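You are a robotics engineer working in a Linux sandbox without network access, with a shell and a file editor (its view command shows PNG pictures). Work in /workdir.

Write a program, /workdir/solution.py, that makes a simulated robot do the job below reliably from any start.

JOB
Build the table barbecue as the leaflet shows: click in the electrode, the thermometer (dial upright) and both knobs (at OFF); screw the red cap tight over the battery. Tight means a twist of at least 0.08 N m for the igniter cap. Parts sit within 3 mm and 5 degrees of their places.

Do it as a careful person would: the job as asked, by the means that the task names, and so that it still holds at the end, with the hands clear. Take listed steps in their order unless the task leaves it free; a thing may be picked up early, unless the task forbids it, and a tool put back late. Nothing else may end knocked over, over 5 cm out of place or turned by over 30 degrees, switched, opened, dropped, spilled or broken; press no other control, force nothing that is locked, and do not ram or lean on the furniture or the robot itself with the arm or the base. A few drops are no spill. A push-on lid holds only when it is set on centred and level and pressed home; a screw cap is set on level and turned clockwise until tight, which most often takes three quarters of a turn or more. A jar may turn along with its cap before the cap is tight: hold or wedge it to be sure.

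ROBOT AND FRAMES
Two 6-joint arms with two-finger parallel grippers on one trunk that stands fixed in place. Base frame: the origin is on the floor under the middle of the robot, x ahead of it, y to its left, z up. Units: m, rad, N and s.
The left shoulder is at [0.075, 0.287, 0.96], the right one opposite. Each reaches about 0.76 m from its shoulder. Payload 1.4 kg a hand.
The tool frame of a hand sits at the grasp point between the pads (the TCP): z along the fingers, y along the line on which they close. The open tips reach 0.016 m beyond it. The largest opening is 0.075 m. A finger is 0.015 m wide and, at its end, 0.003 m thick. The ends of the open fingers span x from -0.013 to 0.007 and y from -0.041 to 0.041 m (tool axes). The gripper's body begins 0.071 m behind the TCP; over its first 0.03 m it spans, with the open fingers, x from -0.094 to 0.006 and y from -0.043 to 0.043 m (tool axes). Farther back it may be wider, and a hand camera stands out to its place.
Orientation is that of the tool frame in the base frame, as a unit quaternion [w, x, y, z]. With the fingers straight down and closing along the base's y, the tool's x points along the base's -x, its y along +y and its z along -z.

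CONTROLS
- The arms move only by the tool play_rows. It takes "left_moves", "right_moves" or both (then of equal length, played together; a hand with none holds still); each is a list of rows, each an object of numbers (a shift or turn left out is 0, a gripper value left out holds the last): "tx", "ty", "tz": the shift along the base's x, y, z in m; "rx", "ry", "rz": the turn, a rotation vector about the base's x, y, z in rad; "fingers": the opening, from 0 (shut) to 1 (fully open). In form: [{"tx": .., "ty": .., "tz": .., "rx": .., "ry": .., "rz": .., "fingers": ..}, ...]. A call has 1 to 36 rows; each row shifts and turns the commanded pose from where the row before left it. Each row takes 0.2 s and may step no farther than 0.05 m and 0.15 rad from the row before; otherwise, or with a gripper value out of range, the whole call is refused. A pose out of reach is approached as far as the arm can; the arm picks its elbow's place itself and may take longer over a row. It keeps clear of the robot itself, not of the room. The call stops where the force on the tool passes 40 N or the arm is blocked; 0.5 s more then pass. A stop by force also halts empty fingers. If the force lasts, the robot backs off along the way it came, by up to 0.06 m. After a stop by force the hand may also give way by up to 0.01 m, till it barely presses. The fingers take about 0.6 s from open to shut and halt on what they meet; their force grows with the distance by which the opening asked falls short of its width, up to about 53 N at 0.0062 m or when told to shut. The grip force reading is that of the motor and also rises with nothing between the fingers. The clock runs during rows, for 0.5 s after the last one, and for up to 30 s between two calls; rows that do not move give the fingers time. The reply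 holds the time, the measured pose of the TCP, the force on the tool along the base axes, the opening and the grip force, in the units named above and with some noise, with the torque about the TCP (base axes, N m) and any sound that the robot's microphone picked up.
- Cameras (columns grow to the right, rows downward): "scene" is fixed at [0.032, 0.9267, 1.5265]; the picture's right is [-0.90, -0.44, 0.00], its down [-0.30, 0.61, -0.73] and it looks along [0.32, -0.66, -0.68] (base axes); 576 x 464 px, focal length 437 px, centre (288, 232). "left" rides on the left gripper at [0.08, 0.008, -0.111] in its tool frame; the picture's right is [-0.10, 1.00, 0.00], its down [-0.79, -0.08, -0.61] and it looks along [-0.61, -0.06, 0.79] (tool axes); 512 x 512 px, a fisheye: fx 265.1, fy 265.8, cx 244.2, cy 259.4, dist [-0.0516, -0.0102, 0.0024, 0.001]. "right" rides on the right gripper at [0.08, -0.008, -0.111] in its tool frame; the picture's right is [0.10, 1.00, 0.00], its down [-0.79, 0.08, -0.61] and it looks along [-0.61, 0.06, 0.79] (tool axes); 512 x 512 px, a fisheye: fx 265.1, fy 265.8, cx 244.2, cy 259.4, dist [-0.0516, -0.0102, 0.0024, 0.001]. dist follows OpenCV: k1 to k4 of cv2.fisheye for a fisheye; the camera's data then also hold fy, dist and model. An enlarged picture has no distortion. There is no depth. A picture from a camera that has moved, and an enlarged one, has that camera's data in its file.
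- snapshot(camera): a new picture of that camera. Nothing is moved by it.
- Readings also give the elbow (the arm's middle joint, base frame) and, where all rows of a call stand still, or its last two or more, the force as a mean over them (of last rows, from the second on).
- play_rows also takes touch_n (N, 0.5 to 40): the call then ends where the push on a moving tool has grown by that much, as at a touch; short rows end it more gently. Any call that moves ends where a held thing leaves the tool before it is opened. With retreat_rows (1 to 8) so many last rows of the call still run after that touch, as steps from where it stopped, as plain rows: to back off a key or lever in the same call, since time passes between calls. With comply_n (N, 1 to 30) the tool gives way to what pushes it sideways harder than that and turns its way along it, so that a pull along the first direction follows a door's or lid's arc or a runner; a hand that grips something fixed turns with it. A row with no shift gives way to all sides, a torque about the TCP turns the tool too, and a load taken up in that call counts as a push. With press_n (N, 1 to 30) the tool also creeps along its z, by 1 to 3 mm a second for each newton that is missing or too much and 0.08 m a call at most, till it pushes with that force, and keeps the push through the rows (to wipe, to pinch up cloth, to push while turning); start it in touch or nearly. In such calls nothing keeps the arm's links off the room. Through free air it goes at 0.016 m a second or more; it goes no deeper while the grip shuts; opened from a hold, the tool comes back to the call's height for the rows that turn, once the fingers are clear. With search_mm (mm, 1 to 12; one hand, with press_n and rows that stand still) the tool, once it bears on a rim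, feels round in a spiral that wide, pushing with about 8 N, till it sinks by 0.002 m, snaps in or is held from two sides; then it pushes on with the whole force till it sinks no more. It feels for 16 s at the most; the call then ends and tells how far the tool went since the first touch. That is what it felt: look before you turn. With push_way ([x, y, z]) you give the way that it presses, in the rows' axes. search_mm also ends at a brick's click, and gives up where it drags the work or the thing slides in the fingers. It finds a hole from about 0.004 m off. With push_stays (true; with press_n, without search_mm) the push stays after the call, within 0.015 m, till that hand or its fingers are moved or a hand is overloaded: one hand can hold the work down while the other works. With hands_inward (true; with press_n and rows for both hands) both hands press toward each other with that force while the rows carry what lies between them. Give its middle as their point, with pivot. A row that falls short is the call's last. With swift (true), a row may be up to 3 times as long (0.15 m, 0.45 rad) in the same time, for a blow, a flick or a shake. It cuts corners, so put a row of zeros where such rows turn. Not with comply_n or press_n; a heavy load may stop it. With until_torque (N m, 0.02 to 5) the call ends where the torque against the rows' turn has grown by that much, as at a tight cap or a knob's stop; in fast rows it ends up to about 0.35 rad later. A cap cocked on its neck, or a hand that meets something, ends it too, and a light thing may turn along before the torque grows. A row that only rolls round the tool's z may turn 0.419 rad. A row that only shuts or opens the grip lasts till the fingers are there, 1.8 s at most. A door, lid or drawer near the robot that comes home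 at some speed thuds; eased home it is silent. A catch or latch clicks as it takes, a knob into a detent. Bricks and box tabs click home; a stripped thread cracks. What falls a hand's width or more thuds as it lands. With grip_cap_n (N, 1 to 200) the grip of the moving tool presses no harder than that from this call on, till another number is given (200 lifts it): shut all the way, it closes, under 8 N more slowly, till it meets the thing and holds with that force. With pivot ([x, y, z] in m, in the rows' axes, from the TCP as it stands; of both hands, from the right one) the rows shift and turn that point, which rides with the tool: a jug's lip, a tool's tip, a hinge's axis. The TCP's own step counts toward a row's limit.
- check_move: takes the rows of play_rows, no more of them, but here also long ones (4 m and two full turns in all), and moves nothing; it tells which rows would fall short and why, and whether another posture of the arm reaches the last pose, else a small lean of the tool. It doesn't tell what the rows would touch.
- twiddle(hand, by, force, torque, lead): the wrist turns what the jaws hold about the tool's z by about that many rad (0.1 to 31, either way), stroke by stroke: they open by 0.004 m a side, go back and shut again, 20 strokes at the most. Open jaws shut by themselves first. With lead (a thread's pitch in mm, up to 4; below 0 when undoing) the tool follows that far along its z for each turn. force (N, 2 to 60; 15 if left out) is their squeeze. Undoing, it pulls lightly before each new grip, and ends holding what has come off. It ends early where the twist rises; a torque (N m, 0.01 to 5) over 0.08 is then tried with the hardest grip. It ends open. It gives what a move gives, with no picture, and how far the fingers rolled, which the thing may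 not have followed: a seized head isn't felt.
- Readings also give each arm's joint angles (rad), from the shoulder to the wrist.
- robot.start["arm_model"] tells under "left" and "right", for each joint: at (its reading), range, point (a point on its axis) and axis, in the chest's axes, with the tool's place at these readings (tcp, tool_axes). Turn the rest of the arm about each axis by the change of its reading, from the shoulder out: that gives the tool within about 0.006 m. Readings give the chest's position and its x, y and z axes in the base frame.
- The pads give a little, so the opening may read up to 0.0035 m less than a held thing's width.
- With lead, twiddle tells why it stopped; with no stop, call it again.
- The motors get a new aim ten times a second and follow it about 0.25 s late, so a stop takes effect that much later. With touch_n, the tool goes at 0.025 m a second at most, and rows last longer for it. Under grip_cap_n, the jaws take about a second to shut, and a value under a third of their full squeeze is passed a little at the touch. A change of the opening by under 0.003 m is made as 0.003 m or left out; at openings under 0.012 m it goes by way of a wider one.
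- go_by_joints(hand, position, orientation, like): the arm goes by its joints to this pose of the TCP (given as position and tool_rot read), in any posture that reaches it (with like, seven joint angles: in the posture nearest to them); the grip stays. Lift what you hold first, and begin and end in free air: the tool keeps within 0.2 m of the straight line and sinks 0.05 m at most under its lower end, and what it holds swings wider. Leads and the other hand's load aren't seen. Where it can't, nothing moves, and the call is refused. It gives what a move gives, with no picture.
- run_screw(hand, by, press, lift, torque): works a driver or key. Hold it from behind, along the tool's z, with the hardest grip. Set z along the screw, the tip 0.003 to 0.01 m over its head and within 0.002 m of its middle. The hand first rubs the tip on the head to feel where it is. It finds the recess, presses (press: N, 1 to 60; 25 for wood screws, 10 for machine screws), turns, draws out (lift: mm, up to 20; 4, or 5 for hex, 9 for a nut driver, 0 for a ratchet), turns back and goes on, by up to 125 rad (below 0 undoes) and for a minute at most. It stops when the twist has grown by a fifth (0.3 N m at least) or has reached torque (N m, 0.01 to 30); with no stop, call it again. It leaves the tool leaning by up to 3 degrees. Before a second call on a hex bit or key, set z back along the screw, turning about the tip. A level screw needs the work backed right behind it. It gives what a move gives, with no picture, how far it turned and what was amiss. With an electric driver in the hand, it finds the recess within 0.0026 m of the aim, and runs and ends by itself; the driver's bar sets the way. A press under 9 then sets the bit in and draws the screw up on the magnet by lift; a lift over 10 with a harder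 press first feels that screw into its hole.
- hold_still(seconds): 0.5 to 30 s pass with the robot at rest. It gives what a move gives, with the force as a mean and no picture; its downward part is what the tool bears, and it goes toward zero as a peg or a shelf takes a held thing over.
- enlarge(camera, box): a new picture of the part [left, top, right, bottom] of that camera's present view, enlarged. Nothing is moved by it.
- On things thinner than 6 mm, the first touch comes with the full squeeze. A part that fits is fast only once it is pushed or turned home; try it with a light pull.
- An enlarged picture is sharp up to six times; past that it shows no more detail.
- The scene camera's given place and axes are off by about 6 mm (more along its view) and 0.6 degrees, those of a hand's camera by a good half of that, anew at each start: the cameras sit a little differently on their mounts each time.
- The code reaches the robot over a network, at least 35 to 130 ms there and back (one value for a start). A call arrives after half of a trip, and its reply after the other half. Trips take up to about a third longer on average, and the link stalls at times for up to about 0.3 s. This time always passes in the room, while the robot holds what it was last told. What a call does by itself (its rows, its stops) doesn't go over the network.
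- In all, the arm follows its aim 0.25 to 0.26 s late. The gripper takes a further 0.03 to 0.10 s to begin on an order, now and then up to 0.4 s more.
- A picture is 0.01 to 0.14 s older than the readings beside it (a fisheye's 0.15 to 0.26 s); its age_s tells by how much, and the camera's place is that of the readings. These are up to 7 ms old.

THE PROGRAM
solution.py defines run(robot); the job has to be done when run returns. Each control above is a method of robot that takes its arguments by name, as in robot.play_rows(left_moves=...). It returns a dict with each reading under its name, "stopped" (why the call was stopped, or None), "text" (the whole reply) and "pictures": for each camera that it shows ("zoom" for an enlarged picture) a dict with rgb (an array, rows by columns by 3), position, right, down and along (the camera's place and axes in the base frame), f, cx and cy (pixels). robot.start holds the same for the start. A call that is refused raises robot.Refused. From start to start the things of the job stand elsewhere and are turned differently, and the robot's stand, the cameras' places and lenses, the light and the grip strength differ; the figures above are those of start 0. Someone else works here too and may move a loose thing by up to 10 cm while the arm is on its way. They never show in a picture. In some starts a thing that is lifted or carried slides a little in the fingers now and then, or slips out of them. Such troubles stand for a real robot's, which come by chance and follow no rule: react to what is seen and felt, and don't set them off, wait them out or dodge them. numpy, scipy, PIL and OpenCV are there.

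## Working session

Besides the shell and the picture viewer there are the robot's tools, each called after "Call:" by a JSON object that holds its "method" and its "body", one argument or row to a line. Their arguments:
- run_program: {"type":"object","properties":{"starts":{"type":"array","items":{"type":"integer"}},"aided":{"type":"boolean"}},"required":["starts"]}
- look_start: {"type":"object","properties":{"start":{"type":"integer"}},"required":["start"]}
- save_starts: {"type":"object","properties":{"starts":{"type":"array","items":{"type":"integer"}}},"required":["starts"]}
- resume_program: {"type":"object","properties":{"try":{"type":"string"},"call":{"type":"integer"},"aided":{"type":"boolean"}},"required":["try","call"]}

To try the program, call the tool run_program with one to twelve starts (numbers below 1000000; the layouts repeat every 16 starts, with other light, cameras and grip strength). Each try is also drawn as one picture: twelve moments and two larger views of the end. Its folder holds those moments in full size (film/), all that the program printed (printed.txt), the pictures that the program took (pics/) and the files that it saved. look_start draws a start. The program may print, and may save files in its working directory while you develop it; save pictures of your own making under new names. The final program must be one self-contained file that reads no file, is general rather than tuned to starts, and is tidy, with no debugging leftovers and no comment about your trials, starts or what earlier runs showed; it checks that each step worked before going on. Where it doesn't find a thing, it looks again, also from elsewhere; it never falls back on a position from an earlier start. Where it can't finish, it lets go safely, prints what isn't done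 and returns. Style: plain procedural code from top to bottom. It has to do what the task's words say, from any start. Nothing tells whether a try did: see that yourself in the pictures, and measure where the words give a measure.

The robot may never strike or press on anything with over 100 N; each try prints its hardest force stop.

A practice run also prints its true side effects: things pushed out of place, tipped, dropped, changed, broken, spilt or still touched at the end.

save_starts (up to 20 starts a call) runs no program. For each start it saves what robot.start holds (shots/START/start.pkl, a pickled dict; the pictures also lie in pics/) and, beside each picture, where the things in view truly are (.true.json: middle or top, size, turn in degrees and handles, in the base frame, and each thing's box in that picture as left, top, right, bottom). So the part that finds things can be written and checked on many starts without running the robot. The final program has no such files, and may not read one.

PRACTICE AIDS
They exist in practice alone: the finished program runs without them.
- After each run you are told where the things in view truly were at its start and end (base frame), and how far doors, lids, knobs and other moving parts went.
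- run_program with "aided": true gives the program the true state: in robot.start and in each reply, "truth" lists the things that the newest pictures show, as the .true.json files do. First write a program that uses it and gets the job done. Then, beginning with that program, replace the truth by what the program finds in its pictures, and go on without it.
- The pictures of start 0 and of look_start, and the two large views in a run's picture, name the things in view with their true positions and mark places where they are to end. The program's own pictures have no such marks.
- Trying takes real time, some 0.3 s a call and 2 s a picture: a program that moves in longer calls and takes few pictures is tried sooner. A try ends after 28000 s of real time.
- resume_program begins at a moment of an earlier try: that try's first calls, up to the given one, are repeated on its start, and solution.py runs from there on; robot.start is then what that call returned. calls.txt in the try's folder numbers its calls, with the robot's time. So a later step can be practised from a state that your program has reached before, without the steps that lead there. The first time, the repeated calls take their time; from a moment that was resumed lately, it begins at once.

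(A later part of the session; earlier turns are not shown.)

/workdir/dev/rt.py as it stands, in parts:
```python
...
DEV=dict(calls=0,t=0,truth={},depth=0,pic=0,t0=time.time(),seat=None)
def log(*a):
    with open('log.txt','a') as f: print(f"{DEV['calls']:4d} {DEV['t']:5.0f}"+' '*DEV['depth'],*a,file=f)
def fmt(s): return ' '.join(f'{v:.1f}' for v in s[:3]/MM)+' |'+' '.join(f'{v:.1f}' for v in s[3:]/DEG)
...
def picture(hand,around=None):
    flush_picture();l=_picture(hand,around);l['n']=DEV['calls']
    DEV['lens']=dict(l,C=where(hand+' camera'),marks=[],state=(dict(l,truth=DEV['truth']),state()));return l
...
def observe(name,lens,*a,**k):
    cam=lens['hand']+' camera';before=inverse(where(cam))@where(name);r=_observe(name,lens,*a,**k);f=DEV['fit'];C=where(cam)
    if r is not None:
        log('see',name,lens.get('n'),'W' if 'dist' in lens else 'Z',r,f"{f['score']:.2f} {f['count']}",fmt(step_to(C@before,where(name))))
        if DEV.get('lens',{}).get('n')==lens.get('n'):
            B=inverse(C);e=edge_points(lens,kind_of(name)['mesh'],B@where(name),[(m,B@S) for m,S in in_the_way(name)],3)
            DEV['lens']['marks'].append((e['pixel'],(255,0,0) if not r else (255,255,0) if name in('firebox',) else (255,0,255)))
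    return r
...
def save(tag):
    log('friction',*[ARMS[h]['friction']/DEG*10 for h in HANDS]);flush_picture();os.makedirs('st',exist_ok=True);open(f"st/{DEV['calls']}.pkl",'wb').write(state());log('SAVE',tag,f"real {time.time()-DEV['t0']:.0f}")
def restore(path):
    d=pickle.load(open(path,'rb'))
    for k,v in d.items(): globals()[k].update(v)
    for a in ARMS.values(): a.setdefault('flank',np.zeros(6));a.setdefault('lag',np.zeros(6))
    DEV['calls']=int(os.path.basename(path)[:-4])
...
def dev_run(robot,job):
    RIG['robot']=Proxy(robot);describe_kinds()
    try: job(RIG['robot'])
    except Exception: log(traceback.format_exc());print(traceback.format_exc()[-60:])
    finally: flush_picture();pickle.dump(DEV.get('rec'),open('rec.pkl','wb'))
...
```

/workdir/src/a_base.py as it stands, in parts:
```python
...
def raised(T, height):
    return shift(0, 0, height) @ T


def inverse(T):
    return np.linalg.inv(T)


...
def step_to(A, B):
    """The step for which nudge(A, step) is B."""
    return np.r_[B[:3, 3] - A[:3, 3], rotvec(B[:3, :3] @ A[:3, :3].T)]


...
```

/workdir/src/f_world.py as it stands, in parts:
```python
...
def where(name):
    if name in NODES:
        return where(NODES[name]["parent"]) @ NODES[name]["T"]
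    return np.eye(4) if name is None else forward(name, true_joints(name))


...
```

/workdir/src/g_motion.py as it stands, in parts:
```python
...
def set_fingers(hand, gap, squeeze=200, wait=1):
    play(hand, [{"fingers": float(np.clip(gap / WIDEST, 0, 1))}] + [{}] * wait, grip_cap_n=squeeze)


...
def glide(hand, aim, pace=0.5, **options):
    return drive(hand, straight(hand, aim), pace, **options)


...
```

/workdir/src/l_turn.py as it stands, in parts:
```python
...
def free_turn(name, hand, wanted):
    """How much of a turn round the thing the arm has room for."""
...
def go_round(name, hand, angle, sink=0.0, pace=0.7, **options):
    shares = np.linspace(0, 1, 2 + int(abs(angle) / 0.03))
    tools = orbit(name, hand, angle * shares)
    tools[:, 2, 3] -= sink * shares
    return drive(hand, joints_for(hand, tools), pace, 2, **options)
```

Call:
{"method": "resume_program", "body": {
  "try": "032_start12",
  "call": 313,
  "aided": true
}}

```text
start 12: the program ran to its end; ended at 496 s after 76 calls; force stops 0; side effects: tg cap is still touched; picture: runs/033_start12/film.png
truly, at the start (base frame, m): barbecue firebox middle [0.416, 0.261, 0.799], turned -95.0 degrees; foil grease cup middle [0.326, 0.051, 0.751], turned -98.0 degrees; burner tube middle [0.535, -0.154, 0.751], turned -97.0 degrees; burner tube middle [0.482, -0.213, 0.751], turned 86.0 degrees; flame tent middle [0.47, 0.067, 0.751], turned -86.0 degrees; flame tent middle [0.497, -0.021, 0.751], turned -88.0 degrees; flame tent middle [0.49, -0.089, 0.751], turned -90.0 degrees; half grate middle [0.286, 0.632, 0.747], turned -91.0 degrees; half grate middle [0.303, 0.483, 0.747], turned -90.0 degrees; igniter battery middle [0.689, -0.152, 0.765], turned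 146.0 degrees; barbecue hood middle [0.495, 0.563, 0.793], turned -90.0 degrees; spark electrode middle [0.353, -0.019, 0.746], turned -79.0 degrees; burner knob middle [0.283, -0.062, 0.752], turned -57.0 degrees; burner knob middle [0.246, -0.144, 0.752], turned -138.0 degrees; igniter cap middle [0.253, 0.156, 0.752], turned 85.0 degrees; hood thermometer middle [0.338, -0.217, 0.758], turned -65.0 degrees
truly, at the end (base frame, m): barbecue firebox middle [0.416, 0.261, 0.799], turned -95.0 degrees; foil grease cup middle [0.326, 0.051, 0.751], turned -98.0 degrees; burner tube middle [0.535, -0.154, 0.751], turned -97.0 degrees; burner tube middle [0.482, -0.213, 0.751], turned 86.0 degrees; flame tent middle [0.497, -0.021, 0.751], turned -88.0 degrees; flame tent middle [0.49, -0.089, 0.751], turned -90.0 degrees; half grate middle [0.286, 0.632, 0.747], turned -91.0 degrees; half grate middle [0.303, 0.483, 0.747], turned -90.0 degrees; barbecue hood middle [0.495, 0.563, 0.793], turned -90.0 degrees; burner knob middle [0.331, 0.348, 0.847], turned -94.0 degrees; burner knob middle [0.318, 0.188, 0.847], turned -94.0 degrees; igniter cap middle [0.325, 0.268, 0.849], turned -98.0 degrees; hood thermometer middle [0.338, -0.217, 0.758], turned -65.0 degrees; leaflet middle [0.675, 0.253, 0.975], turned -90.0 degrees; parts block middle [0.35, -0.132, 0.754], turned -90.0 degrees
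```

```bash
cd /workdir && ./lg 033_start12 | grep -vE 'see |friction|SAVE' | cut -c5-120
```

```text
 395 back [0.325, 0.268, 0.852] 140.0 0 hand 2.2 1.8 27.2 |17
 397 shut [0.325, 0.268, 0.852] 139.0 0 hand 1.0 -0.4 27.3 |1
 399 0 None F [-1.2 1.2 3.] M [-7. -8. 6.] tw [33. 3. -2.] snap
 399 turn [0.325, 0.268, 0.852] 125.0 0 hand 1.3 -1.0 27.8 |1
 401 1 None F [-1.2 1. 2.5] M [0. 1. 4.] tw [42. 10. -2.] snap
 402 2 None F [-1.5 1.5 2.6] M [-2. -2. 2.] tw [49. 18. -5.] snap
 404 3 None F [0.2 0.3 -0.] M [-3. 4. 4.] tw [0. 2. 2.] snap
 404 turn [0.325, 0.268, 0.851] 80.0 0 hand 1.0 -1.1 27.1 |1
 406 4 None F [1.1 1.1 1.2] M [-17. 10. 8.] tw [-9. 3. 1.] snap
 407 5 None F [2. -0.1 2.6] M [4. 2. 3.] tw [-32. 12. -2.] snap
 409 6 None F [2.4 -0.2 2.1] M [-1. 5. 5.] tw [-45. 9. -3.] snap
 409 turn [0.325, 0.268, 0.851] 36.0 0 hand 0.8 -1.0 26.8 |6
 410 7 None F [1.3 -0.4 0.8] M [5. 2. 3.] tw [-27. 6. -2.] snap
 412 8 None F [1.6 -0.8 0.7] M [5. -3. 4.] tw [-43. 2. -3.] snap
 414 9 None F [2. -1.3 1.9] M [6. 12. 2.] tw [-41. -2. -8.] snap
 414 turn [0.325, 0.268, 0.851] -9.0 0 hand 0.1 -0.9 26.6 |0
 421 back [0.325, 0.268, 0.851] -9.0 0 hand 2.9 -1.6 26.4 |1
 423 shut [0.325, 0.268, 0.851] -9.0 0 hand 2.2 -2.6 26.2 |1
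 425 0 None F [-2. -0.7 1.1] M [-1. -3. 7.] tw [49. -16. 7.] snap
 425 turn [0.325, 0.268, 0.851] -23.0 0 hand 1.7 -2.9 26.2 |1
 427 1 None F [-1.7 -0.3 1.6] M [1. -8. 3.] tw [40. -7. 4.] snap
 428 2 None F [1.9 0.5 -0.2] M [-18. 10. 4.] tw [-38. -7. -1.] snap
 430 3 None F [0.7 -0.3 0.4] M [-2. -7. 3.] tw [-22. -3. 3.] snap
 430 turn [0.325, 0.268, 0.851] -67.0 0 hand -0.1 -3.0 25.6 |
 432 4 None F [1.9 -0.6 -0.1] M [-10. 12. 4.] tw [-39. -16. -0.] snap
 433 5 None F [1.7 -1. 0.7] M [-4. 10. 5.] tw [-34. -13. 1.] snap
 435 6 None F [1.6 -0.7 1.9] M [-9. 22. 3.] tw [-17. -13. -3.] snap
 435 turn [0.325, 0.268, 0.851] -112.0 0 hand -1.9 -2.0 25.4 |
 437 7 None F [2.1 -1.7 2.1] M [-6. 26. 4.] tw [-33. -22. -5.] snap
 438 8 None F [1.3 -1.7 4.6] M [-7. 12. 3.] tw [-32. -12. -5.] snap
 440 9 None F [0.6 -1.8 4.8] M [-2. 12. 7.] tw [-19. -12. 1.] snap
 440 turn [0.325, 0.268, 0.85] -158.0 0 hand -2.5 0.1 24.9 |3
 449 back [0.325, 0.268, 0.85] -158.0 0 hand 2.6 -1.2 24.3 |1
 451 shut [0.325, 0.268, 0.85] -158.0 0 hand 1.9 -2.2 24.3 |1
 453 0 None F [-2.3 0.9 3.2] M [-18. -7. 4.] tw [63. -10. -4.] snap
 453 turn [0.325, 0.268, 0.85] -172.0 0 hand 1.7 -2.0 23.9 |1
 455 1 None F [-0.4 -0. 4.1] M [-12. 0. 1.] tw [28. -15. 0.] snap
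 456 2 None F [2.1 -0.2 2.6] M [-20. 9. 2.] tw [-33. -18. 0.] snap
 458 3 None F [1.2 -0.3 1.9] M [-7. 2. 7.] tw [-21. -6. 6.] snap
 458 turn [0.325, 0.268, 0.85] 143.0 0 hand 0.3 -2.5 23.4 |1
 460 4 None F [2.7 -0.1 0.7] M [-10. 19. 3.] tw [-44. -4. -5.] snap
 461 5 None F [2.5 0.2 3.5] M [-13. 10. 5.] tw [-42. 8. -5.] snap
 463 6 None F [2.5 -0.9 1.3] M [-2. 23. 5.] tw [-39. -9. -4.] snap
 463 turn [0.325, 0.268, 0.85] 99.0 0 hand -1.1 -1.7 23.0 |
 465 7 None F [1.1 -0.6 2.1] M [-1. 9. 3.] tw [-19. 0. -2.] snap
 466 8 None F [1.9 -1.2 1.3] M [6. 34. 6.] tw [-16. -9. -2.] snap
 468 9 None F [1.4 -1.8 1.5] M [11. 9. 4.] tw [-34. -9. -5.] snap
 468 turn [0.325, 0.268, 0.85] 53.0 0 hand -1.7 -0.2 22.5 |
 476 back [0.325, 0.268, 0.85] 53.0 0 hand 3.3 -0.3 21.4 |1
 478 shut [0.325, 0.268, 0.85] 53.0 0 hand 2.1 -2.4 21.4 |1
 481 0 None F [0.1 1.8 5.1] M [-24. -4. 3.] tw [19. 0. -5.] snap
 481 turn [0.325, 0.268, 0.85] 37.0 0 hand 1.7 -2.8 21.2 |1
 482 1 None F [0.7 -0.1 0.3] M [-11. 2. 1.] tw [-16. -12. 1.] snap
 484 2 None F [2.1 0.4 0.1] M [-10. 5. 3.] tw [-45. 1. -1.] snap
 486 3 None F [0.6 0.7 1.6] M [-10. 6. 3.] tw [-2. 4. -1.] snap
 486 turn [0.325, 0.268, 0.85] -7.0 0 hand 0.1 -2.6 20.4 |1
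 487 4 None F [1.8 0. 0.3] M [-12. 9. 5.] tw [-35. -7. -0.] snap
 489 5 None F [1.5 -0.1 3.5] M [-9. 9. 2.] tw [-20. 3. -3.] snap
 491 6 None F [1.4 -1.1 4.5] M [-2. 18. 2.] tw [-16. -4. -2.] snap
 491 turn [0.325, 0.268, 0.849] -52.0 0 hand -1.6 -1.6 20.1 |
 492 7 None F [1.5 -1.2 2.1] M [3. 16. 1.] tw [-24. -7. -5.] snap
 494 8 None F [1.2 -1.6 4.5] M [2. 19. 3.] tw [-20. -7. -3.] snap
 496 9 None F [3. -2.2 0.7] M [17. 14. 4.] tw [-65. -9. -12.] snap
 496 turn [0.325, 0.268, 0.849] -98.0 0 hand -2.4 0.1 20.0 |3
```

```bash
cd /workdir && ls runs/033_start12/st; cat > solution.py <<'E'
exec(open('/workdir/dev/rt.py').read())
def job(robot):
    restore('/workdir/runs/033_start12/st/389.pkl');DEV['quiet']=True;RIG['heard']=''
    name='cap';h='left';seat=SEATS['cap']['seats'][0];A=ARMS[h]
    def say(tag):
        l=picture(h);observe('firebox',l);t=[t for t in DEV['truth'] if 'cap' in t['name']][0];log(tag,t['foot_top_z'][0],t['yaw'],t['tilt'],'hand',fmt(step_to(seat,inverse(where('firebox'))@where(h)))[:16])
    for sq in (8,8,14,25,50):
        set_fingers(h,.041);glide(h,raised(where(h),(where('firebox')@seat)[2,3]+.026-where(h)[2,3]));go_round(name,h,min(free_turn(name,h,2.6),2.6))
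        set_fingers(h,0,sq);say(f'shut {sq} {A["squeeze"]} {A["gap"]}');o=[]
        for k in range(10):
            r=go_round(name,h,-.26);o.append(f"{A['torque'][2]*100:.0f}/{A['twists'][5]*100:.0f}{'!' if r else ''}{RIG['heard'].strip()}");RIG['heard']=''
            if k%5==4: log(*o);o=[];say('turn')
        save('stroke')
def run(robot): dev_run(robot,job)
E
```

```text
332.pkl
351.pkl
370.pkl
389.pkl
```

Call:
{"method": "resume_program", "body": {
  "try": "033_start12",
  "call": 389,
  "aided": true
}}

```text
start 12: the program ran to its end; ended at 625 s after 85 calls; force stops 0; side effects: none; picture: runs/034_start12/film.png
truly, at the start (base frame, m): barbecue firebox middle [0.416, 0.261, 0.799], turned -95.0 degrees; foil grease cup middle [0.326, 0.051, 0.751], turned -98.0 degrees; burner tube middle [0.535, -0.154, 0.751], turned -97.0 degrees; burner tube middle [0.482, -0.213, 0.751], turned 86.0 degrees; flame tent middle [0.47, 0.067, 0.751], turned -86.0 degrees; flame tent middle [0.497, -0.021, 0.751], turned -88.0 degrees; flame tent middle [0.49, -0.089, 0.751], turned -90.0 degrees; half grate middle [0.286, 0.632, 0.747], turned -91.0 degrees; half grate middle [0.303, 0.483, 0.747], turned -90.0 degrees; igniter battery middle [0.689, -0.152, 0.765], turned 146.0 degrees; barbecue hood middle [0.495, 0.563, 0.793], turned -90.0 degrees; spark electrode middle [0.353, -0.019, 0.746], turned -79.0 degrees; burner knob middle [0.283, -0.062, 0.752], turned -57.0 degrees; burner knob middle [0.246, -0.144, 0.752], turned -138.0 degrees; igniter cap middle [0.253, 0.156, 0.752], turned 85.0 degrees; hood thermometer middle [0.338, -0.217, 0.758], turned -65.0 degrees
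truly, at the end (base frame, m): barbecue firebox middle [0.416, 0.261, 0.799], turned -95.0 degrees; foil grease cup middle [0.326, 0.051, 0.751], turned -98.0 degrees; burner tube middle [0.535, -0.154, 0.751], turned -97.0 degrees; burner tube middle [0.482, -0.213, 0.751], turned 86.0 degrees; flame tent middle [0.497, -0.021, 0.751], turned -88.0 degrees; flame tent middle [0.49, -0.089, 0.751], turned -90.0 degrees; half grate middle [0.286, 0.632, 0.747], turned -91.0 degrees; half grate middle [0.303, 0.483, 0.747], turned -90.0 degrees; barbecue hood middle [0.495, 0.563, 0.793], turned -90.0 degrees; burner knob middle [0.331, 0.348, 0.847], turned -94.0 degrees; burner knob middle [0.318, 0.188, 0.847], turned -94.0 degrees; igniter cap middle [0.325, 0.268, 0.847], turned 140.0 degrees; hood thermometer middle [0.338, -0.217, 0.758], turned -65.0 degrees; leaflet middle [0.675, 0.253, 0.975], turned -90.0 degrees; parts block middle [0.35, -0.132, 0.754], turned -90.0 degrees
```

```bash
cd /workdir && wc -l src/*.py dev/*.py && cat solution.py
```

```text
   108 src/a_base.py
   109 src/b_mesh.py
   223 src/c_models.py
   201 src/d_fit.py
    85 src/e_arm.py
   225 src/f_world.py
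   251 src/g_motion.py
    92 src/h_sight.py
   146 src/j_plan.py
   228 src/k_handle.py
    27 src/l_turn.py
    25 dev/ba0.py
    29 dev/cal.py
    85 dev/core.py
     8 dev/ed.py
    40 dev/fake.py
    70 dev/k0.py
   105 dev/models.py
    28 dev/r1.py
    27 dev/r2.py
    15 dev/r3.py
   119 dev/rt.py
     8 dev/show.py
    18 dev/sv.py
    12 dev/t1.py
    23 dev/t10.py
     7 dev/t11.py
    20 dev/t12.py
    27 dev/t13.py
     5 dev/t14.py
    13 dev/t15.py
     5 dev/t16.py
     8 dev/t17.py
    21 dev/t18.py
     6 dev/t19.py
    18 dev/t2.py
    19 dev/t20.py
    20 dev/t21.py
    19 dev/t22.py
    10 dev/t23.py
     6 dev/t24.py
    11 dev/t25.py
    13 dev/t26.py
    20 dev/t27.py
    18 dev/t28.py
    24 dev/t29.py
    24 dev/t3.py
    33 dev/t4.py
     3 dev/t5.py
    34 dev/t6.py
    26 dev/t7.py
    22 dev/t8.py
    17 dev/t9.py
    22 dev/truth.py
    18 dev/xs.py
    20 dev/xs2.py
  2816 total
exec(open('/workdir/dev/rt.py').read())
def job(robot):
    restore('/workdir/runs/033_start12/st/389.pkl');DEV['quiet']=True;RIG['heard']=''
    name='cap';h='left';seat=SEATS['cap']['seats'][0];A=ARMS[h]
    def say(tag):
        l=picture(h);observe('firebox',l);t=[t for t in DEV['truth'] if 'cap' in t['name']][0];log(tag,t['foot_top_z'][0],t['yaw'],t['tilt'],'hand',fmt(step_to(seat,inverse(where('firebox'))@where(h)))[:16])
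    for sq in (8,8,14,25,50):
        set_fingers(h,.041);glide(h,raised(where(h),(where('firebox')@seat)[2,3]+.026-where(h)[2,3]));go_round(name,h,min(free_turn(name,h,2.6),2.6))
        set_fingers(h,0,sq);say(f'shut {sq} {A["squeeze"]} {A["gap"]}');o=[]
        for k in range(10):
            r=go_round(name,h,-.26);o.append(f"{A['torque'][2]*100:.0f}/{A['twists'][5]*100:.0f}{'!' if r else ''}{RIG['heard'].strip()}");RIG['heard']=''
            if k%5==4: log(*o);o=[];say('turn')
        save('stroke')
def run(robot): dev_run(robot,job)
```

```bash
cd /workdir && ./lg 034_start12 | grep -vE 'see |friction|SAVE' | cut -c1-400 | tail -60
```

```text
 394 507 shut 8 8.2 0.0292 0.837 -98.0 0 hand 0.6 -0.4 24.8 |1
 399 515 6/3 5/2 1/-1 7/2 7/4
 400 515 turn 0.837 -171.0 0 hand 0.9 -0.4 24.1 |-
 405 523 6/2 1/-3 5/6 6/-1 2/-9
 406 523 turn 0.837 115.0 0 hand 0.1 -1.0 23.8 |3
 411 534 shut 8 5.5 0.0292 0.837 114.0 0 hand 0.4 -0.1 25.8 |1
 416 543 1/-5 4/-1 4/2 6/3 7/5
 417 543 turn 0.836 39.0 0 hand 1.3 0.2 25.5 |-8
 422 551 5/3 -1/-6 2/-5 5/-2 3/-6
 423 551 turn 0.836 -36.0 0 hand 0.9 -1.0 25.2 |3
 428 562 shut 14 14.1 0.0284 0.836 -36.0 0 hand -2.7 3.4 25.8 |-
 433 571 4/2 5/4 3/2 6/7 4/3
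 434 571 turn 0.836 -111.0 0 hand 3.6 3.5 25.5 |-8
 439 579 7/-4 4/-7 3/-3 7/-6 5/-7
 440 579 turn 0.835 174.0 0 hand 4.7 -2.4 25.9 |3
 445 589 shut 25 22.0 0.0277 0.835 173.0 0 hand -2.9 7.3 26.6 |-
 450 598 1/-6 17/14 -2/-4! 3/-5 2/-6
 451 598 turn 0.835 140.0 0 hand 16.5 13.0 27.4 |
 456 606 2/-8 2/-7 4/-3 3/-5 3/1
 457 606 turn 0.835 140.0 0 hand 16.3 -15.5 28.2 
 462 614 shut 50 0.0 0.0004 0.835 140.0 0 hand 21.5 2.8 24.0 |-
 467 621 5/-6 1/-3 0/-8 2/-10 4/-4
 468 621 turn 0.835 140.0 0 hand 14.5 -17.2 26.7 
 473 625 3/-5 -1/-6 -1/-4 -1/-11 -3/-8
 474 625 turn 0.835 140.0 0 hand 18.9 -19.8 25.9 
```

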